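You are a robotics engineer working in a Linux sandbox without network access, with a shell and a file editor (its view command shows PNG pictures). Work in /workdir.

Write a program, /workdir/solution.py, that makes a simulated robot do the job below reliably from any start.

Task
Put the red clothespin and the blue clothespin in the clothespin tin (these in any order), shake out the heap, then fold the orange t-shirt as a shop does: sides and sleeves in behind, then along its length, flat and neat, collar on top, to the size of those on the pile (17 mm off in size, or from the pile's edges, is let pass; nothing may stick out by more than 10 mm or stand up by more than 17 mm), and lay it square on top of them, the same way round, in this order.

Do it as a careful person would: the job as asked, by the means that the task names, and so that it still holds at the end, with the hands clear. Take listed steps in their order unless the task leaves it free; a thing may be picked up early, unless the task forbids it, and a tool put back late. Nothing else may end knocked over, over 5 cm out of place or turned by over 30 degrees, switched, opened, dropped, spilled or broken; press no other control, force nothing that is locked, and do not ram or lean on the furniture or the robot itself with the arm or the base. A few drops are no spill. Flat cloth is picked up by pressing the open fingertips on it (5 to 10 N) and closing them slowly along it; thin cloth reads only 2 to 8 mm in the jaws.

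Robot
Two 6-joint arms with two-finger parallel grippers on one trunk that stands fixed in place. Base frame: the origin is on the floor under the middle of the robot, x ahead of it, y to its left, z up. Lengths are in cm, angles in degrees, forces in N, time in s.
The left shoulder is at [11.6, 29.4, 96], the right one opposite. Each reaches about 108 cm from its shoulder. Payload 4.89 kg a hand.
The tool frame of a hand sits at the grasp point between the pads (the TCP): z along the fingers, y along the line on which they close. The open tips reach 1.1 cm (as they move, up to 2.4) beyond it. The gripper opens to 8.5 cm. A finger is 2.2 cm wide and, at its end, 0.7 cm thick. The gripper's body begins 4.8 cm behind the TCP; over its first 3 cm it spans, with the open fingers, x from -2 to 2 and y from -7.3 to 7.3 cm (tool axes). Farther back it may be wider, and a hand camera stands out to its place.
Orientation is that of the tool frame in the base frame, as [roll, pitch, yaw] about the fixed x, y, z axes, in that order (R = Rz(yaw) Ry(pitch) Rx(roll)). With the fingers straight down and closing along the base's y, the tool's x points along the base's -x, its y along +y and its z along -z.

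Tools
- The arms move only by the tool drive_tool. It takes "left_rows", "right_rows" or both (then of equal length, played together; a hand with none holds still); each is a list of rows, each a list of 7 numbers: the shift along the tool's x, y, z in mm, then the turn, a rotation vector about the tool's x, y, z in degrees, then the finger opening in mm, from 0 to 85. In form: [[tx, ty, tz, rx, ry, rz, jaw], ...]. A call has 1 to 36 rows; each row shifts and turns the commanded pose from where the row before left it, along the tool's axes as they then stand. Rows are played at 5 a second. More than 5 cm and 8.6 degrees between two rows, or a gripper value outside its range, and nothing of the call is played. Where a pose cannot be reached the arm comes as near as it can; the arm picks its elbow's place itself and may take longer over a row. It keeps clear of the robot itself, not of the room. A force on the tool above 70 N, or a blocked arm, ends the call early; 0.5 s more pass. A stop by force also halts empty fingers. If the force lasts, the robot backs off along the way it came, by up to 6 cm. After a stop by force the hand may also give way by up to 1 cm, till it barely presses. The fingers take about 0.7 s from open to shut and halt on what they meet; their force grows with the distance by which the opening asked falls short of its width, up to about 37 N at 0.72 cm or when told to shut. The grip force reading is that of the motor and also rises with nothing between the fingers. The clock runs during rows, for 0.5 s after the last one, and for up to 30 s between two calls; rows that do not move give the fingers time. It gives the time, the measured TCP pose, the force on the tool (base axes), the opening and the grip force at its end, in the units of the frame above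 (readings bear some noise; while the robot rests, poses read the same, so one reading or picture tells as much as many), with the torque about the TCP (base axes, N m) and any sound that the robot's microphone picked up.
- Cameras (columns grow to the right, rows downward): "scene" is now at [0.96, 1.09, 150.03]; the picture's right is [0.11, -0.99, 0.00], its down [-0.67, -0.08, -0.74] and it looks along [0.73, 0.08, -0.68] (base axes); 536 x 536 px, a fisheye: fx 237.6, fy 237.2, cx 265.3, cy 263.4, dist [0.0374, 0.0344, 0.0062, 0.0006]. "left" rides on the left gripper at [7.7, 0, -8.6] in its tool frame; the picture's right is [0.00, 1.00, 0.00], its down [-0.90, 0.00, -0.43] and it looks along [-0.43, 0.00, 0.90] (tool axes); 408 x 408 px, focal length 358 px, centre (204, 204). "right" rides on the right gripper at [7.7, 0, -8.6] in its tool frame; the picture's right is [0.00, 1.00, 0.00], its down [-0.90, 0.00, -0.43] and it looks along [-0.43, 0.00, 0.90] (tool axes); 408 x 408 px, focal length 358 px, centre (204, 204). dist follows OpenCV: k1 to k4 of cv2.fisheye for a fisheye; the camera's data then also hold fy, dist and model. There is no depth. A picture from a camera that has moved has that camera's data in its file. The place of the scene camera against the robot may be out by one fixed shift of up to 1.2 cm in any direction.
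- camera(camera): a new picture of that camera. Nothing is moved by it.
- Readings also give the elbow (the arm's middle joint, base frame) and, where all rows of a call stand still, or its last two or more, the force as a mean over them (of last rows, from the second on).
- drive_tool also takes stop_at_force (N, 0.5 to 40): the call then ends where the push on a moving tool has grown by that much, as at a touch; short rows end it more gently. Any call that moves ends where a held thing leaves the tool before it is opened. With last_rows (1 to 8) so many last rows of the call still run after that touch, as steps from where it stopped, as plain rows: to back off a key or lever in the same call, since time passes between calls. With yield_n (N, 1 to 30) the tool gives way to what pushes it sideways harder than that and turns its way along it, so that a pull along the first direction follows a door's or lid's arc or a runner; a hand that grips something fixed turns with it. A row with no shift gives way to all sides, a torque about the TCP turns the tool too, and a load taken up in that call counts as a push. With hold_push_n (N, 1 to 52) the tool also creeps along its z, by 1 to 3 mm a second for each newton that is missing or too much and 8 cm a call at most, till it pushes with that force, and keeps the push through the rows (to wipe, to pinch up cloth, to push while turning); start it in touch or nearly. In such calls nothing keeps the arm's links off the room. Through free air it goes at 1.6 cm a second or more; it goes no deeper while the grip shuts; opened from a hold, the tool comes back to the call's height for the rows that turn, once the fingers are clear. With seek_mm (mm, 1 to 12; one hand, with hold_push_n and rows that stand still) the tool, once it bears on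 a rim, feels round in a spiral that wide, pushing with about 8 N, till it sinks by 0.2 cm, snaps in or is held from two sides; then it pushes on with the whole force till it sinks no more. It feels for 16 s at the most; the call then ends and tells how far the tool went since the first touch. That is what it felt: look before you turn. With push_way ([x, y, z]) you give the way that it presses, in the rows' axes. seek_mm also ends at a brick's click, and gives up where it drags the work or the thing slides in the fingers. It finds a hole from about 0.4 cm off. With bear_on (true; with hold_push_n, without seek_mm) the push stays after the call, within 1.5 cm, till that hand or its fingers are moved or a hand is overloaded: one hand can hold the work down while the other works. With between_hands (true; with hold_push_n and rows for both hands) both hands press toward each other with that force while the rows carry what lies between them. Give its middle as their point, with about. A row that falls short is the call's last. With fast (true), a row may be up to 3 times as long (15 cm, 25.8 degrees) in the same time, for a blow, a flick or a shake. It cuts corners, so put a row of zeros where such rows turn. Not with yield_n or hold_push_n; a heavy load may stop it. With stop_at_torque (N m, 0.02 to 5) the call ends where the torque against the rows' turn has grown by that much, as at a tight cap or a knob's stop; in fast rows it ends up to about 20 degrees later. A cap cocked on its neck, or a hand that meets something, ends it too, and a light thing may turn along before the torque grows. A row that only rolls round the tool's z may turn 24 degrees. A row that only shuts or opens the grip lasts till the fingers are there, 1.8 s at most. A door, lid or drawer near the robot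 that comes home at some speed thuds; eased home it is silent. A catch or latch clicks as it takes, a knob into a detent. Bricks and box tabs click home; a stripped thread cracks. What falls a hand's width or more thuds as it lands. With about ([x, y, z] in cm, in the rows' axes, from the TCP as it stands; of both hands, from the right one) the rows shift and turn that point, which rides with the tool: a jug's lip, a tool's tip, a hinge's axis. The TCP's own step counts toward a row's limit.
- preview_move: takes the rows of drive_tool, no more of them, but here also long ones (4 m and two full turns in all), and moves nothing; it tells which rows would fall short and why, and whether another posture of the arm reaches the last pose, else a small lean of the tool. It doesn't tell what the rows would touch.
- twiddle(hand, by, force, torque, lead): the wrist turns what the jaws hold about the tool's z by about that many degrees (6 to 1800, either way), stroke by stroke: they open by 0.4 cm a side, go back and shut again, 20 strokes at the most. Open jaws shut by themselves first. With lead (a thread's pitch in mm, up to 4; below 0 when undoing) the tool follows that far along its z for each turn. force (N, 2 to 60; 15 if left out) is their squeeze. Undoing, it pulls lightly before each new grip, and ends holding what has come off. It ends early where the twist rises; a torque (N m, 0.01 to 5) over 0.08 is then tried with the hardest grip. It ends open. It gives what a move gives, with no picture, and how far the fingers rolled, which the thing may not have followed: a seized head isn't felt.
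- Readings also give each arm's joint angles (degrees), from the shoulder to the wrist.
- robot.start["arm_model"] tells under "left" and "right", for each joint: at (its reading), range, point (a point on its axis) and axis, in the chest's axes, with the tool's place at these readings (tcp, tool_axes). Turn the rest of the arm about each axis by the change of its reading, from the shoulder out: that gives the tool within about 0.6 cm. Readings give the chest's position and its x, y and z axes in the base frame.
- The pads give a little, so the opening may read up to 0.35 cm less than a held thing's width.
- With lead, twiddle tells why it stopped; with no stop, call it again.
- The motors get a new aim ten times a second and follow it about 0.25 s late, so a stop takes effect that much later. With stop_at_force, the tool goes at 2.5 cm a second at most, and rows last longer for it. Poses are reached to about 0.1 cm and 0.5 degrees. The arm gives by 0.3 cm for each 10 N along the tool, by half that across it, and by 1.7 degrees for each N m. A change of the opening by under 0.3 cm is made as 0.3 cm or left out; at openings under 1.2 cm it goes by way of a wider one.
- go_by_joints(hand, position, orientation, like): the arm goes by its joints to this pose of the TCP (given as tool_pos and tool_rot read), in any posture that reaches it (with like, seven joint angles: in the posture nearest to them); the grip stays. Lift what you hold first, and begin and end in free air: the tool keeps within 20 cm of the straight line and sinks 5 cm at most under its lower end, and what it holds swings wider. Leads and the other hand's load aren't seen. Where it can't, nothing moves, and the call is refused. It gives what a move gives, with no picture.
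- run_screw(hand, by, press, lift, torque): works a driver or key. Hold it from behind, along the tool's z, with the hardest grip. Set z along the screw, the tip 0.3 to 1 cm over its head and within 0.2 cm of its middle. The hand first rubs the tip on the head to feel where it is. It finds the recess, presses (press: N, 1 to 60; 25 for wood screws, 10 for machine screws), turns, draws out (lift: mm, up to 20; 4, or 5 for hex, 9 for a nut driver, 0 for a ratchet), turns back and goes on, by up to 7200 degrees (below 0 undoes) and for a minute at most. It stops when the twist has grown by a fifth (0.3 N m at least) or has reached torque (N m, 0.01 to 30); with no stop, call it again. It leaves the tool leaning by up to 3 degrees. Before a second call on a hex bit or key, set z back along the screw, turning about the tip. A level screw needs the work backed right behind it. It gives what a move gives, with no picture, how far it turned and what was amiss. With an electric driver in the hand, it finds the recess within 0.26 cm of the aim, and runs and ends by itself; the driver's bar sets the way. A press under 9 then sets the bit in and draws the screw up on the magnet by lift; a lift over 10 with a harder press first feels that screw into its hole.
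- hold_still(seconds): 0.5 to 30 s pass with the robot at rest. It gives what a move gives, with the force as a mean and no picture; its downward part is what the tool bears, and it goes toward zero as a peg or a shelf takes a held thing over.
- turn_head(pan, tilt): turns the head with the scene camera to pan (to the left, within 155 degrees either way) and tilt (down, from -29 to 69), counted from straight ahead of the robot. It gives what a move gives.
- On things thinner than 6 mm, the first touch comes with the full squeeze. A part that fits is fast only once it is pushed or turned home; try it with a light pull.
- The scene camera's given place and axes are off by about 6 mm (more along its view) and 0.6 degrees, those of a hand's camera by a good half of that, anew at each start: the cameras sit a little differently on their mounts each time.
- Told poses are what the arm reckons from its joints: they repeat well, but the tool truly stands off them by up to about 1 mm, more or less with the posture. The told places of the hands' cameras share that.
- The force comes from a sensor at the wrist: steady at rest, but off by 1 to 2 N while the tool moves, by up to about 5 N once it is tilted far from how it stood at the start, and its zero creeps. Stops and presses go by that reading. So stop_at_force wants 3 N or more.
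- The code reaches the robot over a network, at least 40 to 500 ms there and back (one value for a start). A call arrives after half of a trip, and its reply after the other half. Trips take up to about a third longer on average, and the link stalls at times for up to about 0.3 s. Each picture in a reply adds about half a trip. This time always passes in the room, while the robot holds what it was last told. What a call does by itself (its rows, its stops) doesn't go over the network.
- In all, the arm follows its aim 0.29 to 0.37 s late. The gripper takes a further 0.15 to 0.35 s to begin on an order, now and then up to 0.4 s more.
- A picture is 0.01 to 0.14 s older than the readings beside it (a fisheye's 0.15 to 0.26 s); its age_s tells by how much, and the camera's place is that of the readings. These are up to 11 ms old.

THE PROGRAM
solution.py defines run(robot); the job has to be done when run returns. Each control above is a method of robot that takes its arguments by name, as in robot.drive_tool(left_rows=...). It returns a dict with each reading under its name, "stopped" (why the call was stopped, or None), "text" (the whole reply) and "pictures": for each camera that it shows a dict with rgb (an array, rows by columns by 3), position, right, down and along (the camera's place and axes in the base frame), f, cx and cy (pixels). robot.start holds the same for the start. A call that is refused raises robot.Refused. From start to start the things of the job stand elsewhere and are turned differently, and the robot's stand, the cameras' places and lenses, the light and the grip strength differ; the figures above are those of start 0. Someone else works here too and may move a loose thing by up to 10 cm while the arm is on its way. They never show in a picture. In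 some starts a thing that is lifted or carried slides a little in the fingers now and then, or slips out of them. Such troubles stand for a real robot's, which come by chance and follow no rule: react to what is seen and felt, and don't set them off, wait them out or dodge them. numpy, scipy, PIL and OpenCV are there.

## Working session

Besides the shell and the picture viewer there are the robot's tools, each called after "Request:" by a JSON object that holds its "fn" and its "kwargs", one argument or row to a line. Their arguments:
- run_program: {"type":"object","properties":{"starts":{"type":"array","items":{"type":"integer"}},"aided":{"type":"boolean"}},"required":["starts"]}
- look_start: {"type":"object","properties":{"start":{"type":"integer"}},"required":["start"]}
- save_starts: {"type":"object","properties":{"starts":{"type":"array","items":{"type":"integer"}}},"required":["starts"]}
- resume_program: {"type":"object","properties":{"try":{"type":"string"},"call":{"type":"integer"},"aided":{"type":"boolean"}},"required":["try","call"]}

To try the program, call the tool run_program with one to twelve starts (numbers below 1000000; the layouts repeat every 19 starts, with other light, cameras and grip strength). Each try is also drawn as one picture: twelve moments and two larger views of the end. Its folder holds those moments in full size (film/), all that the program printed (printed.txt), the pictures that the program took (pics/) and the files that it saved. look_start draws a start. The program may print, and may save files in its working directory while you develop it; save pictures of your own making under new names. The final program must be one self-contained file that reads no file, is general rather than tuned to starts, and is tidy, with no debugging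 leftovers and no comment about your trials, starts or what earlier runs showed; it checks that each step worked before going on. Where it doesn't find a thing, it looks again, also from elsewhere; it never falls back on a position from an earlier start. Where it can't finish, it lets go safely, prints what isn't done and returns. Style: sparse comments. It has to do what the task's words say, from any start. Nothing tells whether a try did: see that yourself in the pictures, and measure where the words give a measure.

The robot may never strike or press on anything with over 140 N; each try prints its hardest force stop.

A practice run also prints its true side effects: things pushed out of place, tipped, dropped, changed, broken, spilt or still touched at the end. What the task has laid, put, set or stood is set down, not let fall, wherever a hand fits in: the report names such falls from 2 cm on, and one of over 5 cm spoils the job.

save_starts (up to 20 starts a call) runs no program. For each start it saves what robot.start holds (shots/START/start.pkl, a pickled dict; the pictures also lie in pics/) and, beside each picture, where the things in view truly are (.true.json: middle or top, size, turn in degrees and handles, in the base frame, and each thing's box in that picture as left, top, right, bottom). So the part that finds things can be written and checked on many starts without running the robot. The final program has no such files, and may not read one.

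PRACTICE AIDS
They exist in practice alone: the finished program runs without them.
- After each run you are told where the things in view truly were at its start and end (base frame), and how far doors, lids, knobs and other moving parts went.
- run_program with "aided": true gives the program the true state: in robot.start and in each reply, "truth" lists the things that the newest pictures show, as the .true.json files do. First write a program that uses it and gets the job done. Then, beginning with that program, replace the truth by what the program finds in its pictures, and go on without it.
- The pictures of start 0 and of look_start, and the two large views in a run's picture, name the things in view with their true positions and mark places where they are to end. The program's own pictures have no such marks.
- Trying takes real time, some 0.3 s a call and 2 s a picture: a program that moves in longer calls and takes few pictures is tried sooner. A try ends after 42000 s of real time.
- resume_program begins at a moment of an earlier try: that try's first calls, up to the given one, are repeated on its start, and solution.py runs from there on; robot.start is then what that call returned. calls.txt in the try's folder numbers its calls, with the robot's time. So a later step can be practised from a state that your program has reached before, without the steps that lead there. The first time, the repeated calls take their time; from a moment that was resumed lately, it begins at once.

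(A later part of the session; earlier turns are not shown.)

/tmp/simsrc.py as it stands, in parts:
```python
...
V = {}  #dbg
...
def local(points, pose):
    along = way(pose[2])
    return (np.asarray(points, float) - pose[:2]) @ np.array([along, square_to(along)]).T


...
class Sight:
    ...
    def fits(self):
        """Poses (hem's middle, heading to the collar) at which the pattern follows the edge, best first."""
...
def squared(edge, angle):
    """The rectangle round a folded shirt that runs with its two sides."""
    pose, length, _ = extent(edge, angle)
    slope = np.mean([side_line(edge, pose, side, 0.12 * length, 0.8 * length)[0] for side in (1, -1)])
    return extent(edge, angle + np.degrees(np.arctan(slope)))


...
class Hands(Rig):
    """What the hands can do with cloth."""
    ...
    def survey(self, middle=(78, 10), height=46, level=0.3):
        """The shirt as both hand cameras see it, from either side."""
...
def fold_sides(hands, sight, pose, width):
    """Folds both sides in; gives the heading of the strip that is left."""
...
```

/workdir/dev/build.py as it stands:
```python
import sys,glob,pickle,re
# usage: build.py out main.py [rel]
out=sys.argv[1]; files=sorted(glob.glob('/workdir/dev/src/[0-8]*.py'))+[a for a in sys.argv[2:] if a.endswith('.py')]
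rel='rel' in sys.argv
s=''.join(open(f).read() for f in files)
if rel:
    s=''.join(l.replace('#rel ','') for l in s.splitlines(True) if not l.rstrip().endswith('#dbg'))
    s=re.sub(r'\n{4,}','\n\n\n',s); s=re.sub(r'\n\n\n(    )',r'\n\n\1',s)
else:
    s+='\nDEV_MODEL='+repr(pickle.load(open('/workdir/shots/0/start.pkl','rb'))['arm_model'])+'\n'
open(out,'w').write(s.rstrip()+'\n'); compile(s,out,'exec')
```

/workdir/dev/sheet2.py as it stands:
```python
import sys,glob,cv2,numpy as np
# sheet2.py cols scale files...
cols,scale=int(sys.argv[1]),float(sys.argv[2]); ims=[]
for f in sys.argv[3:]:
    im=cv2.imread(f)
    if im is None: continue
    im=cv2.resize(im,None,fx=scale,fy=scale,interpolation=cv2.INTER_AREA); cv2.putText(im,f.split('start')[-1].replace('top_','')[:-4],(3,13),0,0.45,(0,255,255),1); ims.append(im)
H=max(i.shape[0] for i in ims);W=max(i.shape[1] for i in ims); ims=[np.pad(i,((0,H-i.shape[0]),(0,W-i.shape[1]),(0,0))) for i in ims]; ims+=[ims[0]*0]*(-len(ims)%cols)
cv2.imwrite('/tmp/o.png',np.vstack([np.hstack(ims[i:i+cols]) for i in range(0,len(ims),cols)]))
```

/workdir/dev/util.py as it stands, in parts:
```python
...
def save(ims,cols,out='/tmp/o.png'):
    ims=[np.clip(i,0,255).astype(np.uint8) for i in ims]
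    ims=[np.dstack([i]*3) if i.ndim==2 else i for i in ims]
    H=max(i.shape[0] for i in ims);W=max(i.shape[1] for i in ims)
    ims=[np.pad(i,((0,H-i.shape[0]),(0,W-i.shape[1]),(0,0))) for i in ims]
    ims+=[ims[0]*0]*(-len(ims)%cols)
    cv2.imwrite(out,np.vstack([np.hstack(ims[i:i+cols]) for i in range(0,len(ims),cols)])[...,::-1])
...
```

View /tmp/o.png

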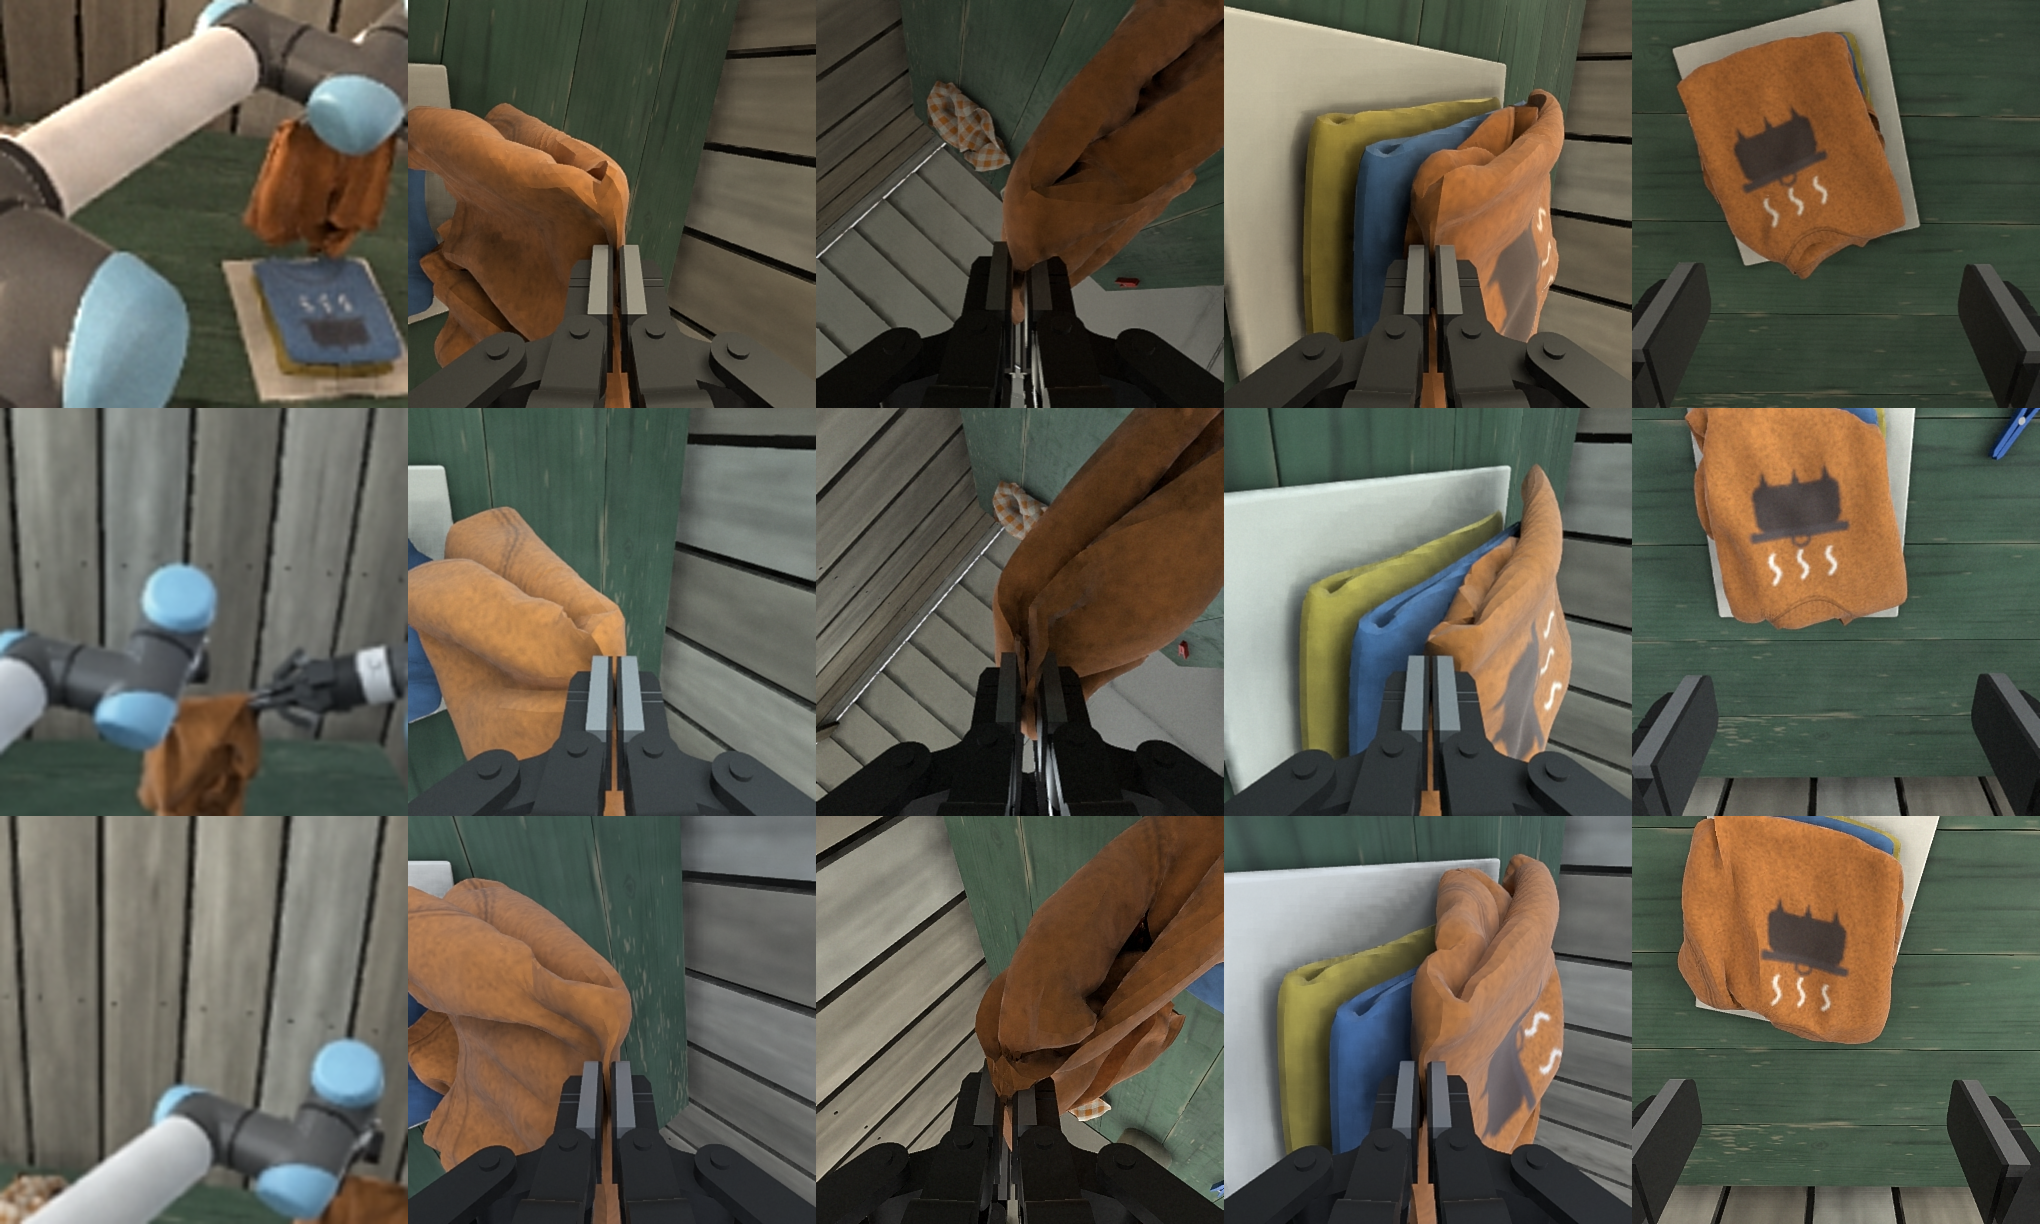

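```bash
cd /workdir/dev; grep -n "^def \|\"\"\"" old_fold.py | cut -c1-200; ls /tmp/x*.py /tmp/*.pkl 2>/dev/null; cat sim.py; cat /tmp/x6.py; wc -l cloth.py world.py mock.py; nproc; free -g | head -2
```

```text
9:def fold_over(hands, grips, shifts, crease, inward, level, loop):
10:    """Pinches an edge with both hands, draws it out by the shifts and lays it over the crease.
13:    """
47:def corner_near(sight, pose, corner, outward):
48:    """Where the cloth has the pattern's corner, in the pose's axes."""
53:def fold_side(hands, sight, pose, side, strip, width, drag=0.0):
54:    """Folds one side in, with its sleeve, along the edge of the strip that is to be left."""
68:def along_edge(sight, pose, side, offset):
69:    """The pose moved so that a folded side runs `offset` from its middle."""
75:def fold_sides(hands, sight, pose, width):
76:    """Folds both sides in; gives the heading of the strip that is left."""
91:def fold_length(hands, angle, length, width):
92:    """Lays the hem over onto the shoulders; gives the pose of the packet (middle of the fold, heading to the collar)."""
115:def see_pile(hands):
116:    """The pose, length and width of the pile's top shirt, from right above it."""
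130:def look_down(hands, xy, aside=0.0):
131:    """A picture from the right hand's camera over a place on the pile."""
138:def take_packet(hands, poses, ahead, opening):
139:    """Closes both hands on the packet's fold: the outer finger slides in along the table."""
146:def laying_wishes(packet, laid, long, half, slant):
147:    """Places, yaws and leans for carrying the packet to where it is to lie, and for unrolling it there.
150:    """
176:def lay_on_pile(hands, packet, long, wide, laid):
177:    """Lets the packet hang from its fold, and draws it onto the pile collar first, so that it turns face up."""
203:def unrolling_wishes(packet, laid, held, half, early):
204:    """Places, yaws and leans for carrying the packet by its shoulders and unrolling it where it is to lie.
207:    """
232:def lay_by_shoulders(hands, sight, packet, long, wide, laid):
233:    """Takes the packet by shoulders and hem together, sets its fold down on the pile and lays it over, face up."""
265:def check_stack(hands, pile, length, width):
266:    """How far each edge of the t-shirt lies from the pile's: at the fold, the collar and both sides."""
/tmp/x1.py
/tmp/x2.py
/tmp/x3.py
/tmp/x4.py
/tmp/x5.py
/tmp/x6.py
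# sim.py exp.py state seeds...   runs experiment(robot,k) in the stand-in on two cores
import sys,os,time,glob,shutil,traceback
os.environ['OMP_NUM_THREADS']=os.environ['OPENBLAS_NUM_THREADS']='1'
sys.path.insert(0,'/workdir/dev'); os.system('python3 /workdir/dev/build.py /workdir/dev/sol.py')
from world import *
from multiprocessing import Pool
src=open('/workdir/dev/sol.py').read()+open(sys.argv[1]).read(); open('/tmp/simsrc.py','w').write(src); OUTD=os.environ.get('OUT','/tmp/m')
def one(k):
    G={}; exec(compile(src,'/tmp/simsrc.py','exec'),G); d=OUTD+'/start%d'%k; shutil.rmtree(d,ignore_errors=True); os.makedirs(d); os.chdir(d); sys.stdout=open('log.txt','w',buffering=1); t=time.time()
    w=World(k,**eval('dict(%s)'%sys.argv[2])); w.film=bool(os.environ.get('FILM'))
    try: r=G['experiment'](w,k)
    except Exception as e: traceback.print_exc(file=sys.stdout); r='EXC '+repr(e)+' @'+'>'.join(f.name for f in traceback.extract_tb(e.__traceback__)[2:])
    np.save('end.npy',w.c.pos); cv2.imwrite('end.png',w.view(eye=w.c.pos.mean(0)+[-22,-10,42],at=w.c.pos.mean(0),size=400,f=1.0)[...,::-1])
    if w.film and w.frames:
        F=w.frames[::max(1,-(-len(w.frames)//48))]; ims=[cv2.putText(w.view(P,a,size=240,**eval(os.environ.get("VIEW","{}"))),'%.1f'%t,(3,12),0,.4,(255,255,0)) for t,P,a in F]; ims+=[ims[0]*0]*(-len(ims)%8)
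        cv2.imwrite('film.png',np.vstack([np.hstack(ims[i:i+8]) for i in range(0,len(ims),8)])[...,::-1])
    print(k,'t%.0f busy%.0f real%.0f grips%d'%(w.t,w.busy,time.time()-t,w.grips),r,str(w.notes)[:300],file=sys.stderr)
with Pool(2) as p: p.map(one,[int(a) for a in sys.argv[3:]],1)
def truesize(robot,angle,origin=(0,0)):
    L=local(robot.c.pos[:,:2],np.r_[origin,angle]); u0=L[:,0].min()
    W=[tuple(np.round([L[m,1].min(),L[m,1].max()],1).tolist()) for a in (0,5,10,15) for m in [(L[:,0]>u0+a)&(L[:,0]<u0+a+5)]]
    return 'u %.1f..%.1f'%(u0,L[:,0].max()),W,'top %.1f'%(robot.c.pos[:,2].max())
def experiment(robot,k):
    import os
    h=Hands(robot); V.update(eval(os.environ.get('VV','{}')))
    robot.c.set(np.load('/tmp/packet%d.npy'%k)); robot.awake=40; sight=h.survey((80,20),34,.7); packet,long,wide=squared(sight.edge,90)
    robot.frames.clear()
    m=stack(h,packet,long,wide)
    return '%.1f %s'%(m,truesize(robot,robot.pile[1]+90,robot.pile[0]))
  224 cloth.py
  245 world.py
   33 mock.py
  502 total
2
               total        used        free      shared  buff/cache   available
Mem:               3           0           3           0           0           3
```

```bash
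cd /workdir/dev; cat world.py; cat cloth.py
```

```text
"""Offline stand-in for the robot: own cloth model + renderer."""
import sys,pickle,os,numpy as np,cv2
sys.path.insert(0,'/workdir/dev')
from scipy.spatial.transform import Rotation as Rot
from jit import jit
from cloth import Cloth,f4,i4,OUT
import sol as S
cv2.setNumThreads(1)
@jit
def raster(P,T,nt,w,h,zb,tid,bary):
    for t in range(nt):
        a=P[T[3*t]]
        b=P[T[3*t+1]]
        c=P[T[3*t+2]]
        lo=min(a,min(b,c))
        hi=max(a,max(b,c))
        if Z(lo)<=0.0: continue
        e=b-a
        f=c-a
        det=X(e)*Y(f)-Y(e)*X(f)
        if abs(det)<1e-6: continue
        for y in range(max(0,int(Y(lo))+1),min(h,int(Y(hi))+1)):
            for x in range(max(0,int(X(lo))+1),min(w,int(X(hi))+1)):
                dx=x-X(a)
                dy=y-Y(a)
                s=(dx*Y(f)-dy*X(f))/det
                u=(dy*X(e)-dx*Y(e))/det
                if s>=-0.001 and u>=-0.001 and s+u<=1.001:
                    q=vec((1.0-s-u)*Z(a),s*Z(b),u*Z(c))
                    z=X(q)+Y(q)+Z(q)
                    if z>zb[y*w+x]:
                        zb[y*w+x]=z
                        tid[y*w+x]=t
                        bary[y*w+x]=q/z
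    return 0
def shirt_tex(base,front):
    im=np.zeros((460,540,3),np.uint8); im[:]=base; p=lambda a:np.round((np.array(a)+[27,1])*10).astype(np.int32); dk=tuple(int(c*.72) for c in base)
    cv2.polylines(im,[p([(-16,1.7),(16,1.7)])],0,dk,2)
    for s in(1,-1):
        cv2.polylines(im,[p([(16*s,24.8),(14.3*s,31),(14.7*s,38.4)]),p([(17.9*s,23.5),(24.4*s,31.5)])],0,dk,2)
    cv2.ellipse(im,tuple(map(int,p((0,42.5)))),(70,65 if front else 25),0,180,360,dk,2)
    if front:
        cv2.fillPoly(im,[p([(-4,23),(4,23),(4,27.5),(5,28),(-5,28),(-4,27.5)])],(70,55,55))
        for x in(-3,0,3): cv2.polylines(im,[p([(x,30),(x+.4,31),(x-.4,32),(x,33)])],0,(225,215,200),4)
    return im.astype(np.float32)
TEX=[shirt_tex((190,110,50),0),shirt_tex((190,110,50),1),shirt_tex((60,100,150),1)]
def prism(poly,z0,z1):
    n=len(poly); V=np.r_[np.c_[poly,np.full(n,z0)],np.c_[poly,np.full(n,z1)],[[*np.mean(poly,0),z1]]]
    return V,np.array([t for i in range(n) for j in [(i+1)%n] for t in((i,j,n+j),(i,n+j,n+i),(n+i,n+j,2*n))])
def rot2(a): c,s=S.way(a); return np.array([[c,-s],[s,c]])
SQ=np.array([(-1,-1),(1,-1),(1,1),(-1,1)])/2
PILE=np.array([(-8.4,20.6),(8.4,20.6),(9.45,21.6),(9.45,40),(8.6,41),(7.2,41.8),(6,43.4),(3.5,42.3),(0,41.9),(-3.5,42.3),(-6,43.4),(-7.2,41.8),(-8.6,41),(-9.45,40),(-9.45,21.6)])
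CAM=np.array([[0,1,0],[-.902,0,-.432],[-.432,0,.902]]).T
def ext(j): return np.interp(j,[30,45,60,85],[2.4,2.2,1.9,1.1])
class World:
    class Refused(Exception): pass
    def __init__(s,seed,state='heap',miss=0.0,slip=0.0,pins_done=False,**kw):
        s.rng=r=np.random.default_rng(seed); s.seed=seed; s.miss=miss; s.slip=slip
        s.base=pickle.load(open(f'/workdir/shots/{seed%19}/start.pkl','rb'))
        s.arms={h:S.Arm(s.base['arm_model'][h],np.array([0,0,96.])) for h in S.HANDS}
        s.cmd={h:[np.array(s.base[h+'_tool_pos']),Rot.from_euler('xyz',s.base[h+'_tool_rot'],degrees=True).as_matrix(),85.] for h in S.HANDS}
        s.act={h:[v[0].copy(),v[1].copy(),85.] for h,v in s.cmd.items()}; s.free={h:v[0].copy() for h,v in s.cmd.items()}; s.mid={h:v[0].copy() for h,v in s.cmd.items()}
        s.F={h:np.zeros(3) for h in S.HANDS}; s.hold={h:None for h in S.HANDS}; s.t=0; s.busy=0; s.notes=[]; s.grips=0
        s.pile=(np.array([r.uniform(76,89.5),r.uniform(-42,-31)]),r.uniform(-107,-62)); pl=pickle.load(open('/workdir/dev/piles.pkl','rb')).get(seed%19); s.pile=(np.array(pl[0]),pl[1]-90) if pl else s.pile; s.tin=np.array([r.uniform(84,91),r.uniform(39,46)])
        s.pins={c:[np.array([x+r.uniform(-2,2),r.uniform(38,44),74.]),r.uniform(-110,-70)] for c,x in(('red',66),('blue',73.5))}
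        if pins_done:
            for c,d in(('red',-1.25),('blue',1.25)): s.pins[c]=[np.r_[s.tin+[d,0],74.4],-90]
        s.pinned=None; s.skip_pins=pins_done
        s.c=Cloth(**{**dict(bend=r.uniform(1.5,2.1),mu=r.uniform(.4,.6),mut=r.uniform(.7,.95)),**kw}); s.boxes()
        s.awake=0; s.frames=[]; s.film=False
        if isinstance(state,str) and state=='heap': s.heap()
        elif isinstance(state,str):
            uv=s.c.uv; P=np.c_[uv[:,1]-21,uv[:,0]]@rot2(r.uniform(-4,4)).T+[81+r.uniform(-1,1),9+r.uniform(-1,1)]; s.c.set(np.c_[P,np.full(len(P),74.2)])
        else: s.c.set(state)
        g=cv2.GaussianBlur(r.normal(0,1,(700,1200)).astype(np.float32),(0,0),sigmaX=14,sigmaY=2); g2=cv2.GaussianBlur(r.normal(0,1,(700,1200)).astype(np.float32),(0,0),2)
        s.table=(1+.06*g/g.std()+.03*g2/g2.std())[...,None]*np.float32([78,100,82])
        s.cast={c:r.uniform(.94,1.06,3)*r.uniform(.75,1.15) for c in('left','right','scene')}
        s.start=dict(s.reply(),arm_model=s.base['arm_model'],pictures={c:s.picture(c) for c in s.cast})
    def boxes(s): s.c.boxes([(np.r_[s.pile[0],78.45],s.pile[1],9.45,11.2,1.),(np.r_[s.pile[0],74.8],s.pile[1],12,14,.8),(np.r_[s.tin,79],0,5,5,2.5)])
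    def heap(s):
        f='/tmp/heap%d.npy'%(s.seed%40); r=np.random.default_rng(s.seed%40); c=s.c
        if not os.path.exists(f):
            P=np.c_[c.uv-(0,22),np.zeros(c.n)]@Rot.from_euler('z',r.uniform(0,6.3)).as_matrix().T; i=np.array([r.integers(c.n)])
            c.set(P-P[i]+[85,2,125]+r.normal(0,.03,P.shape))
            for k in range(150): c.step(i,np.array([[85,2,125]]))
            for k in range(130): c.step(i,np.array([[85+2*np.sin(k/12),2+2*np.sin(k/17),125-k/3]]))
            for k in range(80): c.step()
            np.save(f,c.pos)
        P=np.load(f); P[:,:2]=(P[:,:2]-P[:,:2].mean(0))@rot2(s.rng.uniform(0,360)).T+[85.5,2.5]; c.set(P)
    def note(s,t):
        s.notes.append(t); print('  !!',t)
    def reply(s,stopped=None,text=''):
        d={'stopped':stopped,'text':text,'t':round(s.t,1),'chest position':[0,0,96.]}
        for h,(p,R,j) in s.act.items():
            d.update({h+'_tool_pos':p.round(2).tolist(),h+'_tool_rot':Rot.from_matrix(R).as_euler('xyz',degrees=True).round(2).tolist(),h+'_contact_force':(s.F[h]+s.rng.normal(0,.3,3)).round(1).tolist(),h+'_grip_width':round(j/10,2),h+'_finger_force':30. if s.cmd[h][2]<j-.5 or j<.1 else 0.})
        return d
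    def floor(s,xy):
        l=np.abs(rot2(s.pile[1]).T@(xy-s.pile[0])); z=78.45 if l[0]<9.5 and l[1]<11.5 else 74.8 if l[0]<12 and l[1]<14 else 74.4 if np.linalg.norm(xy-s.tin)<5.5 else 74 if xy[0]>58 else 0
        return z
    def grab(s,h):
        p,R,j=s.act[h]; tip=p+R[:,2]*ext(j)
        for c,(q,a) in s.pins.items():
            l=(q-tip)@R
            if abs(l[0])<3 and abs(l[1])<j/20 and abs(l[2])<1.2 and abs(S.wrap(a-S.heading(R[:,0]),180))<25: return dict(pin=c,w=15.5,l=l*[1,0,1])
        L=(s.c.pos-tip)@R; flat=abs(R[2,1])<.5
        if flat: i=np.where((np.abs(L[:,0])<1.25)&(np.abs(L[:,1])<j/20+.35)&(L[:,2]<.7+1.2*abs(R[2,0]))&(L[:,2]>-7))[0]
        else: i=np.where((np.abs(L[:,0])<1.25)&(np.abs(L[:,1])<j/20)&(L[:,2]<0)&(L[:,2]>-5))[0]
        o=s.hold[S.OTHER[h]]
        if o and 'i' in o: i=np.setdiff1d(i,o['i'])
        if not len(i): return dict(w=0)
        s.grips+=1; cl=[]
        for u in s.c.uv[i]:
            if all(np.linalg.norm(u-v)>5 for v in cl): cl.append(u)
        print('GRAB',h,[u.round().astype(int).tolist() for u in cl])
        if s.rng.random()<s.miss: print('  (missed)'); return dict(w=0)
        a=L[i]; b=a.copy()
        if flat:
            up=np.minimum(s.c.pos[i,2]-s.c.pos[i,2].min(),3)*.4; sg=np.clip(a[:,1]/.5,-1,1)
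            b[:,1]=sg*(.18+up); b[:,2]=-(j/20+.35-np.abs(a[:,1]))*.9-up-.1
            w=np.clip(len(i)*.6,1.2,12)
            if j<32 and os.environ.get('GENTLE'):
                k=np.abs(a[:,1])<max(.9,np.abs(a[:,1]).min()+.01); i=i[k]; a=a[k]; b=a*[1,.85,1]+[0,0,-.2]
        else:
            y=a[:,1]-np.polyval(np.polyfit(a[:,2],a[:,1],1),a[:,2]) if len(i)>3 else a[:,1]*0
            b[:,1]=y*.9; w=np.clip(np.ptp(y)*6,1.2,20)
        return dict(i=i,a=a,b=b,j=j,w=w,u=0,flat=flat)
    def tick(s,aim):
        """0.02 s"""
        s.t+=.02; idx=[];tg=[]
        for h,(p,R,j) in aim.items():
            A=s.act[h]; s.mid[h]+=(p-s.mid[h])*.25; s.free[h]+=(s.mid[h]-s.free[h])*.25
            if np.abs(A[1]-R).max()>1e-5: U,_,V=np.linalg.svd(A[1]+(R-A[1])*.16); A[1]=U@V
            H=s.hold[h]
            if j<A[2]-2 and H is None and j<A[2]*.8 and (j<16 or s.F[h][2]>1): H=s.hold[h]=s.grab(h)
            A[2]=max(A[2]+np.clip(j-A[2],-2,2.4),H['w'] if H else 0)
            tip=s.free[h]+A[1][:,2]*ext(A[2]); low=tip[2]-1.1*abs(A[1][2,0])-abs(A[1][2,1])*(A[2]/20+.7)
            l=np.abs(rot2(s.pile[1]).T@(tip[:2]-s.pile[0])); dep=min(13.1-l[0],15.1-l[1]); prev=s.__dict__.setdefault('prev',{}).get(h,tip); s.prev[h]=tip
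            if low<74.6 and prev[2]<74.9 and 0<dep<.9 and (tip-prev)[:2]@(s.pile[0]-tip[:2])>0:
                d=(tip-prev)[:2]
                if np.linalg.norm(s.c.pos.mean(0)[:2]-s.pile[0])<6: s.c.x[:,:2]+=d.astype(np.float32)
                s.pile=(s.pile[0]+d,s.pile[1]); s.boxes()
            fl=s.floor(tip[:2])
            if low<fl+2 and abs(A[1][2,1])<.5 and not H:
                P=s.c.pos; fl+=min(1.2,.05*((np.abs(P[:,:2]-tip[:2])<1.2).all(1)).sum())
            pen=max(0,fl+.05-low)
            if pen>2.4: s.note('rammed %s %s'%(h,tip.round(1))) if not s.notes or 'rammed' not in s.notes[-1] else 0
            A[0]=s.free[h]+[0,0,pen]; s.F[h]=np.array([0,0,pen/.03]); tip=tip+[0,0,pen]
            if H and 'i' in H:
                u=np.clip((H['j']-A[2])/(H['j']-H['w']+1e-6),0,1); opening=j>A[2]-.01 and j>H['w']+1 and u<H['u']+1e-6 and H['u']>.9
                H['u']=max(u,H['u'])
                if opening and (pen<.02 or abs(j-A[2])<.01 or u==0): H=s.hold[h]=None
                elif u>.99 and tip[2]>84 and s.rng.random()<s.slip*.02: s.hold[h]=dict(w=0); s.lost=h; print('  (slipped)')
                else: idx.append(H['i']); tg.append(tip+(H['a']+(H['b']-H['a'])*u)@A[1].T)
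            elif H and j>H['w']+3 and j>=A[2]:
                if 'pin' in H:
                    q=s.pins[H['pin']][0]; z=s.floor(q[:2])
                    if q[2]-z>2: s.note('pin dropped')
                    q[2]=z
                s.hold[h]=None
            elif H and 'pin' in H: s.pins[H['pin']]=[tip+A[1]@H['l'],S.heading(A[1][:,0])]
        if len(idx)==2:
            D=tg[0][:,None]-tg[1]; d=np.linalg.norm(D,axis=2); rest=np.linalg.norm(s.c.uv[idx[0]][:,None]-s.c.uv[idx[1]],axis=2); f=max(0,(d-rest).max())*2.5; v=S.unit(D.mean((0,1)))
            s.F['left']=s.F['left']-f*v; s.F['right']=s.F['right']+f*v
            if f>22: s.note('torn from grip'); s.hold['right']=dict(w=0); s.lost='right'
        if idx:
            s.awake=45; i=np.concatenate(idx); t=np.vstack(tg); s.c.step(i,(s.c.pos[i]+t)/2); s.c.step(i,t)
        elif s.awake: s.awake-=1; s.c.step(); s.c.step()
        if s.awake:
            s.busy+=.02
            if s.film and round(s.busy/.02)%25==0: s.frames.append((s.t,s.c.pos,{h:[v[0].copy(),v[1].copy(),v[2]] for h,v in s.act.items()}))
    def drive_tool(s,left_rows=None,right_rows=None,fast=False,stop_at_force=None,hold_push_n=None,last_rows=0):
        rows={h:r for h,r in(('left',left_rows),('right',right_rows)) if r}; n=len(next(iter(rows.values()))); assert 1<=n<=36 and all(len(r)==n for r in rows.values())
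        for r in sum(rows.values(),[]):
            if np.linalg.norm(r[:3])>(150 if fast else 50) or np.linalg.norm(r[3:6])>(25.8 if fast else 8.6) or not 0<=r[6]<=85: raise s.Refused(str(r))
        for _ in range(8): s.tick(s.cmd)
        F0={h:s.F[h].copy() for h in rows}; stopped=None; text=''; s.lost=None
        for k in range(n):
            old={h:list(v) for h,v in s.cmd.items()}; new=dict(old); T=.2
            for h in rows:
                r=np.array(rows[h][k]); p,R,j=old[h]; new[h]=[p+R@r[:3]/10,R@Rot.from_rotvec(r[3:6],degrees=True).as_matrix(),r[6]]
                if stop_at_force: T=max(T,np.linalg.norm(r[:3])/25)
                if np.linalg.norm(r[:6])<.5 and abs(j-r[6])>1: T=max(T,.6)
                if hold_push_n: new[h][0]=new[h][0]+R[:,2]*np.clip((hold_push_n-s.F[h][2])*.025,-.3,.3)
            B={h:s.arms[h].balls(v[0]+2.4*v[1][:,2],v[1]) for h,v in new.items()}
            bad=[h for h in B if B[h] is None and s.arms[h].solve(*new[h][:2]) is None]
            if bad or (all(b is not None for b in B.values()) and S.gap(*B.values())<0):
                text='%s hand out of reach, approached as far as the arm can: row %d (short by 1 cm)'%((bad or list(rows))[0],k+1); s.note(('reach %s '%bad if bad else 'arms meet ')+str({h:(v[0].round().tolist(),S.attitude(v[1]).round().tolist()) for h,v in new.items()})); break
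            m=round(T/.02)
            for q in range(1,m+1):
                s.cmd={h:[old[h][0]+(new[h][0]-old[h][0])*q/m,old[h][1]+(new[h][1]-old[h][1])*q/m,new[h][2]] for h in old}; s.tick(s.cmd)
                for h in rows:
                    if stop_at_force and np.linalg.norm(s.F[h])-np.linalg.norm(F0[h])>stop_at_force: stopped='stopped in row %d (%s hand): the force on the tool changed by as much as was asked'%(k+1,h)
                    if np.linalg.norm(s.F[h])>70: stopped='stopped: the force on the tool passed its limit'; s.note('force')
                if s.lost: stopped='stopped in row %d (%s hand): the held thing left the tool'%(k+1,s.lost)
                if stopped: break
            if stopped:
                for h in rows: s.cmd[h][0]=s.free[h].copy(); s.cmd[h][1]=s.act[h][1].copy()
                break
        for _ in range(25): s.tick(s.cmd)
        for h in rows: s.act[h][1]=s.cmd[h][1].copy()
        return s.reply(stopped,text)
    def hold_still(s,seconds):
        for _ in range(int(seconds/.02)): s.tick(s.cmd)
        return s.reply()
    def turn_head(s,**k): return s.reply()
    def meshes(s,act):
        M=[]; c,a=s.pile; R=rot2(a)
        M.append((*prism(SQ*[24,28]@R.T+c,74,74.8),(205,203,195))); M.append((*prism((PILE-[-.3,32.3])*.94@R.T+c,74.8,76.9),(170,150,50)))
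        M.append((*prism((PILE-[0,32])*.94@R.T+c,76.9,78.2),'pile'))
        ring=np.array([S.way(a) for a in range(0,360,15)])*5.5+s.tin; V,T=prism(ring,74,79); M.append((V,T[np.arange(len(T))%3<2],(165,163,150))); M.append((*prism(ring,74,74.4),(135,133,122)))
        for k,(p,a) in s.pins.items(): M.append((*prism(SQ*[7.4,1.6]@rot2(a).T+p[:2],p[2],p[2]+1.5),(185,55,50) if k=='red' else (45,90,165)))
        for h,(p,R,j) in act.items():
            for sg in(1,-1): V,T=prism(SQ*[2.2,.7]+[0,sg*(j/20+.35)],-4.8,ext(j)); M.append((V@R.T+p,T,(35,35,35)))
            V,T=prism(SQ*[4,9],-12,-6); M.append((V@R.T+p,T,(35,35,35)))
        return M
    def render(s,pic,P=None,act=None):
        P=s.c.pos if P is None else P; M=[(P,s.c.T,'cloth')]+s.meshes(act or s.act); h,w=pic.rgb.shape[:2]
        off=np.cumsum([0]+[len(m[0]) for m in M]); V=np.vstack([m[0] for m in M]); T=i4(np.vstack([m[1]+o for m,o in zip(M,off)])); obj=np.repeat(np.arange(len(M)),[len(m[1]) for m in M])
        z=(V-pic.place)@pic.axes[:,2]; Q=f4(np.c_[pic.project(V),np.where(z>.6,1/np.maximum(z,.6),-1)])
        rays=pic.rays(np.stack(np.meshgrid(np.arange(w),np.arange(h)),-1)); d=(73.9-pic.place[2])/np.minimum(rays[...,2],-1e-3); G=pic.place+rays*d[...,None]
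        on=(G[...,0]>58)&(G[...,0]<128)&(np.abs(G[...,1])<60)
        im=cv2.remap(s.table,((G[...,1]+60)*10).astype(np.float32),((G[...,0]-58)*10).astype(np.float32),cv2.INTER_LINEAR,borderMode=cv2.BORDER_REFLECT); im[~on]=(125,122,118)
        zb=np.where(on,1/(d*(rays@pic.axes[:,2])),0).astype(np.float32).ravel(); tid=np.full(h*w,-1,np.int32); bary=np.zeros((h*w,4),np.float32)
        raster(Q,T,len(T),w,h,zb,tid,bary)
        N=np.cross(V[T[:,1]]-V[T[:,0]],V[T[:,2]]-V[T[:,0]]); VN=np.zeros_like(P); [np.add.at(VN,s.c.T[:,k],N[:len(s.c.T)]) for k in range(3)]
        k=np.where(tid>=0)[0]; t=tid[k]; b=bary[k,:3,None]; n=S.unit(N[t]); ry=rays.reshape(-1,3)[k]; facing=(n*ry).sum(1)<0
        col=np.array([(0,0,0) if isinstance(m[2],str) else m[2] for m in M],np.float32)[obj[t]]; X=(V[T[t]]*b).sum(1)
        look=lambda tex,uv:tex[np.clip((uv[:,1]+1)*10,0,459).astype(int),np.clip((uv[:,0]+27)*10,0,539).astype(int)]
        c=obj[t]==0; uv=(s.c.uv[T[t[c]]]*b[c]).sum(1); col[c]=np.where(facing[c,None],look(TEX[1],uv),look(TEX[0],uv)); n[c]=S.unit((VN[T[t[c]]]*b[c]).sum(1))
        c=obj[t]==3; col[c]=look(TEX[2],(X[c,:2]-s.pile[0])@rot2(s.pile[1])+[0,32])
        n*=np.where(facing,1,-1)[:,None]; im=im.reshape(-1,3); im[k]=col*(.62+.38*(n@S.unit([-.3,.2,1])))[:,None]
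        Z=np.full(h*w,74,np.float32); Z[k]=np.clip(X[:,2],74,84); Z=Z.reshape(h,w); ao=np.clip(1-.45*np.maximum(cv2.GaussianBlur(Z,(0,0),5)-Z,0),.55,1)
        return im.reshape(h,w,3)*ao[...,None]
    def picture(s,cam):
        if cam=='scene': d=dict(s.base['pictures']['scene'])
        else:
            p,R,_=s.act[cam]; A=R@CAM; d=dict(rgb=np.zeros((408,408,3),np.uint8),position=p+R@[7.7,0,-8.6],right=A[:,0],down=A[:,1],along=A[:,2],f=358.,cx=204.,cy=204.)
        im=cv2.GaussianBlur(s.render(S.Picture(d)),(0,0),.6)*s.cast[cam]
        d['rgb']=np.clip(im+s.rng.normal(0,2,im.shape),0,255).astype(np.uint8); return d
    def camera(s,camera):
        for _ in range(10): s.tick(s.cmd)
        return {'pictures':{camera:s.picture(camera)},'truth':[dict(name='mesh',pos=s.c.pos)]}
    def view(s,P=None,act=None,eye=(25,-25,135),at=(80,3,84),size=300,f=1.1):
        z=S.unit(np.array(at)-eye); x=S.unit(np.cross(z,[0,0,1])); d=dict(rgb=np.zeros((size,size,3),np.uint8),position=eye,right=x,down=np.cross(z,x),along=z,f=size*f,cx=size/2,cy=size/2)
        return np.clip(s.render(S.Picture(d),P,act),0,255).astype(np.uint8)
import numpy as np,cv2
from scipy.spatial import Delaunay
from jit import jit
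HALF=[(0,0),(16,0),(16,24.8),(19.2,22.5),(25.7,30.4),(20.5,34.8),(14.7,38.4),(7.2,42.0),(6.0,43.4),(3.5,42.3),(0,41.9)]
OUT=np.array(HALF[1:]+[(-x,y) for x,y in HALF[-2:0:-1]],float)
EZ=(0.,0.,1.,0.); ZERO=(0.,0.,0.,0.)
def mesh(h=1.4):
    B=[]
    for a,b in zip(OUT,np.roll(OUT,-1,0)):
        n=max(1,round(np.linalg.norm(b-a)/h)); B+=[a+(b-a)*i/n for i in range(n)]
    C=OUT.astype(np.float32); rng=np.random.default_rng(0)
    I=[(x+(j%2)*h/2,y) for j,y in enumerate(np.arange(0,45,h*.866)) for x in np.arange(-28,28,h)]
    I=[p+rng.normal(0,.1,2) for p in np.array(I) if cv2.pointPolygonTest(C,tuple(p),True)>.65*h]
    P=np.array(B+I); T=Delaunay(P).simplices
    cr=lambda a,b:a[...,0]*b[...,1]-a[...,1]*b[...,0]
    T=np.array([t for t in T if cv2.pointPolygonTest(C,tuple(P[t].mean(0)),True)>.05])
    flip=cr(P[T[:,1]]-P[T[:,0]],P[T[:,2]]-P[T[:,0]])<0; T[flip]=T[flip][:,::-1]
    ed={}
    for t in T:
        for k in range(3): ed.setdefault(tuple(sorted((t[k],t[(k+1)%3]))),[]).append(t[(k+2)%3])
    E=np.array(list(ed)); E=E[rng.permutation(len(E))]; Q=np.array([[*e,*o] for e,o in ed.items() if len(o)==2]); Q=Q[rng.permutation(len(Q))]
    bd=np.array([len(ed[tuple(e)])==1 for e in E])
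    cot=lambda a,b:(a*b).sum(1)/np.abs(cr(a,b))
    x0,x1,x2,x3=[P[Q[:,i]] for i in range(4)]; e0=x1-x0
    c1,c2,c3,c4=cot(e0,x2-x0),cot(e0,x3-x0),cot(-e0,x2-x1),cot(-e0,x3-x1)
    K=np.stack([c3+c4,c1+c2,-c1-c3,-c2-c4],1)/np.sqrt((np.abs(cr(e0,x2-x0))+np.abs(cr(e0,x3-x0)))/2)[:,None]
    return P,T,E,bd,Q,K,cv2.contourArea(C)/len(P)
@jit
def broad(x,n,T,nt,E,ne,bd,uv,head,nxt,C,cap,reach):
    for i in range(32768): head[i]=-1
    for i in range(n):
        p=x[i]*0.5
        k=(int(X(p))&31)+32*(int(Y(p))&31)+1024*(int(Z(p))&31)
        nxt[i]=head[k]
        head[k]=i
    m=0
    for t in range(nt):
        a=x[T[3*t]]
        b=x[T[3*t+1]]
        c=x[T[3*t+2]]
        lo=(min(a,min(b,c))-reach)*0.5
        hi=(max(a,max(b,c))+reach)*0.5
        g=(a+b+c)*0.33333
        r=sqrt(max(dot(a-g,a-g),max(dot(b-g,b-g),dot(c-g,c-g))))+reach*0.6
        u=(uv[T[3*t]]+uv[T[3*t+1]]+uv[T[3*t+2]])*0.33333
        nr=cross(b-a,c-a)
        nr=nr/sqrt(dot(nr,nr)+1e-9)
        for ix in range(int(X(lo)),int(X(hi))+1):
            for iy in range(int(Y(lo)),int(Y(hi))+1):
                for iz in range(int(Z(lo)),int(Z(hi))+1):
                    i=head[(ix&31)+32*(iy&31)+1024*(iz&31)]
                    while i>=0:
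                        d=x[i]-g
                        if dot(d,d)<r*r and abs(dot(d,nr))<reach and dot(uv[i]-u,uv[i]-u)>3.3 and m<cap:
                            C[5*m]=i
                            C[5*m+1]=T[3*t]
                            C[5*m+2]=T[3*t+1]
                            C[5*m+3]=T[3*t+2]
                            C[5*m+4]=0
                            m+=1
                        i=nxt[i]
    for e in range(ne):
        if bd[e]==1:
            g=(x[E[2*e]]+x[E[2*e+1]])
            u=(uv[E[2*e]]+uv[E[2*e+1]])
            for f in range(ne):
                d=x[E[2*f]]+x[E[2*f+1]]-g
                if dot(d,d)<6.0:
                    d=uv[E[2*f]]+uv[E[2*f+1]]-u
                    if dot(d,d)>18.0 and m<cap:
                        C[5*m]=E[2*e]
                        C[5*m+1]=E[2*e+1]
                        C[5*m+2]=E[2*f]
                        C[5*m+3]=E[2*f+1]
                        C[5*m+4]=1
                        m+=1
    return m
@jit
def narrow(x,C,m,A,Wt,N,lim):
    k=0
    for j in range(m):
        p=x[C[5*j]]
        a=x[C[5*j+1]]
        b=x[C[5*j+2]]
        c=x[C[5*j+3]]
        if C[5*j+4]==0:
            e=b-a
            f=c-a
            d=p-a
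        else:
            e=p-a
            f=c-b
            d=p-b
        ee=dot(e,e)
        ef=dot(e,f)
        ff=dot(f,f)
        de=dot(d,e)
        df=dot(d,f)
        q=1.0/(ee*ff-ef*ef+1e-6)
        s=(ff*de-ef*df)*q
        t=(ee*df-ef*de)*q
        if s<-0.12 or t<-0.12 or s>1.1 or t>1.1: continue
        s=max(s,0.0)
        t=max(t,0.0)
        if C[5*j+4]==0:
            if s+t>1.12: continue
            q=1.0/max(s+t,1.0)
            s=s*q
            t=t*q
            w=vec(1.0,s+t-1.0,-s)
        else:
            w=vec(1.0-s,s,t-1.0)
        d=d-e*s-f*t
        q=sqrt(dot(d,d)+1e-12)
        if q<lim:
            A[k]=5*j
            Wt[k]=w
            N[k]=d/q
            k+=1
    return k
@jit
def sub(x,xp,v,w,n,E,L,ne,Q,K,KS,nq,C,A,Wt,N,m,box,nb,steps,g,damp,th,mu,mut,ks):
    for it in range(steps):
        for i in range(n):
            xp[i]=x[i]
            if w[i]>0.0: v[i]=v[i]*damp-EZ*g
            x[i]+=v[i]
        for e in range(nq):
            i=Q[4*e]
            j=Q[4*e+1]
            k=Q[4*e+2]
            l=Q[4*e+3]
            c=K[e]
            d=((x[i]+v[i]*30.0)*X(c)+(x[j]+v[j]*30.0)*Y(c)+(x[k]+v[k]*30.0)*Z(c)+(x[l]+v[l]*30.0)*W(c))*KS[e]
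            x[i]-=d*X(c)*w[i]
            x[j]-=d*Y(c)*w[j]
            x[k]-=d*Z(c)*w[k]
            x[l]-=d*W(c)*w[l]
        for e in range(ne):
            i=E[2*e]
            j=E[2*e+1]
            a=x[i]
            b=x[j]
            d=a-b
            q=1.0-L[e]/sqrt(dot(d,d)+1e-9)
            d=d*(max(q*ks,q*0.012)+min(q+0.2,0.0)*0.2)*0.5
            x[i]=a-d*w[i]
            x[j]=b+d*w[j]
        for e in range(m):
            o=A[e]
            i=C[o]
            j=C[o+1]
            k=C[o+2]
            l=C[o+3]
            c=Wt[e]
            c3=0.0-X(c)-Y(c)-Z(c)
            d=x[i]*X(c)+x[j]*Y(c)+x[k]*Z(c)+x[l]*c3
            nr=N[e]
            pen=min(th-dot(d,nr),0.03)
            if pen>0.0:
                d=d-(xp[i]*X(c)+xp[j]*Y(c)+xp[k]*Z(c)+xp[l]*c3)
                d=d-nr*dot(d,nr)
                d=(nr*pen-d*min(1.0,mu*pen/sqrt(dot(d,d)+1e-16)))/(X(c*c)*w[i]+Y(c*c)*w[j]+Z(c*c)*w[k]+c3*c3*w[l]+0.2)
                x[i]+=d*X(c)*w[i]
                x[j]+=d*Y(c)*w[j]
                x[k]+=d*Z(c)*w[k]
                x[l]+=d*c3*w[l]
        for k in range(nb):
            c=box[4*k]
            ex=box[4*k+1]
            ey=box[4*k+2]
            hs=box[4*k+3]
            for i in range(n):
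                d=x[i]-c
                if Z(d)<0.0 and w[i]>0.0:
                    a=dot(d,ex)
                    b=dot(d,ey)
                    nr=ex*(a-max(min(a,X(hs)),-X(hs)))+ey*(b-max(min(b,Y(hs)),-Y(hs)))+EZ*max(Z(d)+Z(hs),0.0)
                    q=sqrt(dot(nr,nr)+1e-12)
                    pen=Z(hs)-q
                    if pen>0.0:
                        nr=nr/q
                        d=x[i]-xp[i]
                        d=d-nr*dot(d,nr)
                        x[i]+=nr*pen-d*min(1.0,mut*pen/sqrt(dot(d,d)+1e-16))
        for i in range(n): v[i]=x[i]-xp[i]
    return 0
f4=lambda a:np.ascontiguousarray(np.pad(np.asarray(a,np.float32),((0,0),(0,4-np.shape(a)[1]))))
i4=lambda a:np.ascontiguousarray(a,np.int32)
O=np.array([80.,5,74])
class Cloth:
    dt=1/1600
    def __init__(s,bend=1.5,mu=.5,mut=.8):
        s.uv,T,E,bd,Q,K,area=mesh(); s.T,s.E,s.bd,s.Q,s.K=i4(T),i4(E),i4(bd),i4(Q),f4(K); s.n=len(s.uv)
        s.uv4=f4(s.uv); s.x=f4(s.uv); s.xp=s.x.copy(); s.v=0*s.x; s.w=np.ones(s.n,np.float32)
        s.L=np.linalg.norm(s.uv[E[:,0]]-s.uv[E[:,1]],axis=1).astype(np.float32)
        k=981*bend**3*s.dt**2/area; s.KS=(k/(1+k*31*(K**2).sum(1))).astype(np.float32)
        s.cap=60000; s.head=np.zeros(32768,np.int32); s.nxt=np.zeros(s.n,np.int32); s.C=np.zeros(5*s.cap,np.int32); s.A=np.zeros(s.cap,np.int32); s.Wt=np.zeros((s.cap,4),np.float32); s.N=s.Wt.copy()
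        s.mu,s.mut,s.th=mu,mut,.3; s.boxes([])
    def boxes(s,extra):
        B=[]
        for c,yaw,hx,hy,r in [((93,0,74),0,35,60,1.5)]+extra:
            a=np.radians(yaw); B+=[np.array(c)+[0,0,.15]-O,(np.cos(a),np.sin(a),0),(-np.sin(a),np.cos(a),0),(hx-r+.3,hy-r+.3,r)]
        s.box=f4(B)
    @property
    def pos(s): return s.x[:,:3]+O
    def set(s,P): s.x[:,:3]=P-O; s.v[:]=0
    def step(s,idx=(),target=None):
        """0.01 s; held vertices go to target"""
        s.w[:]=1
        if len(idx): s.w[idx]=0; s.v[idx,:3]=(target-O-s.x[idx,:3])/16
        m=broad(s.x,s.n,s.T,len(s.T),s.E,len(s.E),s.bd,s.uv4,s.head,s.nxt,s.C,s.cap,.85)
        for _ in range(8):
            k=narrow(s.x,s.C,m,s.A,s.Wt,s.N,s.th+.12)
            sub(s.x,s.xp,s.v,s.w,s.n,s.E,s.L,len(s.E),s.Q,s.K,s.KS,len(s.Q),s.C,s.A,s.Wt,s.N,k,s.box,len(s.box)//4,2,981*s.dt**2,1-3.*s.dt,s.th,s.mu,s.mut,.9)
if __name__=='__main__':
    import time
    c=Cloth(); print(c.n,len(c.E)); c.set(np.c_[c.uv[:,1]+60,c.uv[:,0],np.full(c.n,74.3)])
    i=np.where(np.linalg.norm(c.uv-(15,1),axis=1)<2)[0]; p=c.pos[i]; t=time.time()
    for k in range(400): c.step(i,p+np.array([10,0,60])*min(1,k/300))
    print(time.time()-t,c.pos.min(0),c.pos.max(0)); t=time.time()
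    for k in range(300): c.step(i,p+np.array([10,0,60-k/300*55]))
    for k in range(100): c.step()
    print(time.time()-t,c.pos.min(0),c.pos.max(0),np.abs(c.v).max()/c.dt)
```

```bash
cd /workdir/dev; cat > /tmp/x7.py <<'E'
def experiment(robot,k):
    h=Hands(robot); V.update(limit=4)
    sight=h.survey((80,10)); pose=sight.fits()[0][1]
    a=fold_sides(h,sight,pose,18.3)
    sight=h.survey((80,10),38,.5); strip,long,wide=squared(sight.edge,a)
    P=robot.c.pos; L=local(P[:,:2],strip); np.save('/tmp/strip%d.npy'%k,np.c_[L,P[:,2]])
    return strip.round(1),round(long,1),round(wide,1),P[:,2].max().round(1)
E
GENTLE=1 python3 sim.py /tmp/x7.py "state='flat',bend=1.15,pins_done=True" 2 3 5 7; python3 sheet2.py 4 1 /tmp/m/start{2,3,5,7}/end.png
```

```text
2 t36 busy13 real10 grips4 (array([59.9,  9.5,  1. ]), np.float64(43.4), np.float64(18.1), np.float64(76.0)) []
3 t36 busy14 real10 grips4 (array([60.9,  8.6,  1.5]), np.float64(42.9), np.float64(18.8), np.float64(75.8)) []
5 t36 busy13 real10 grips4 (array([60.8,  8. ,  4.6]), np.float64(43.0), np.float64(18.4), np.float64(75.8)) []
7 t38 busy13 real10 grips4 (array([60.1, 10.5,  0.6]), np.float64(42.9), np.float64(18.2), np.float64(76.5)) []
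```

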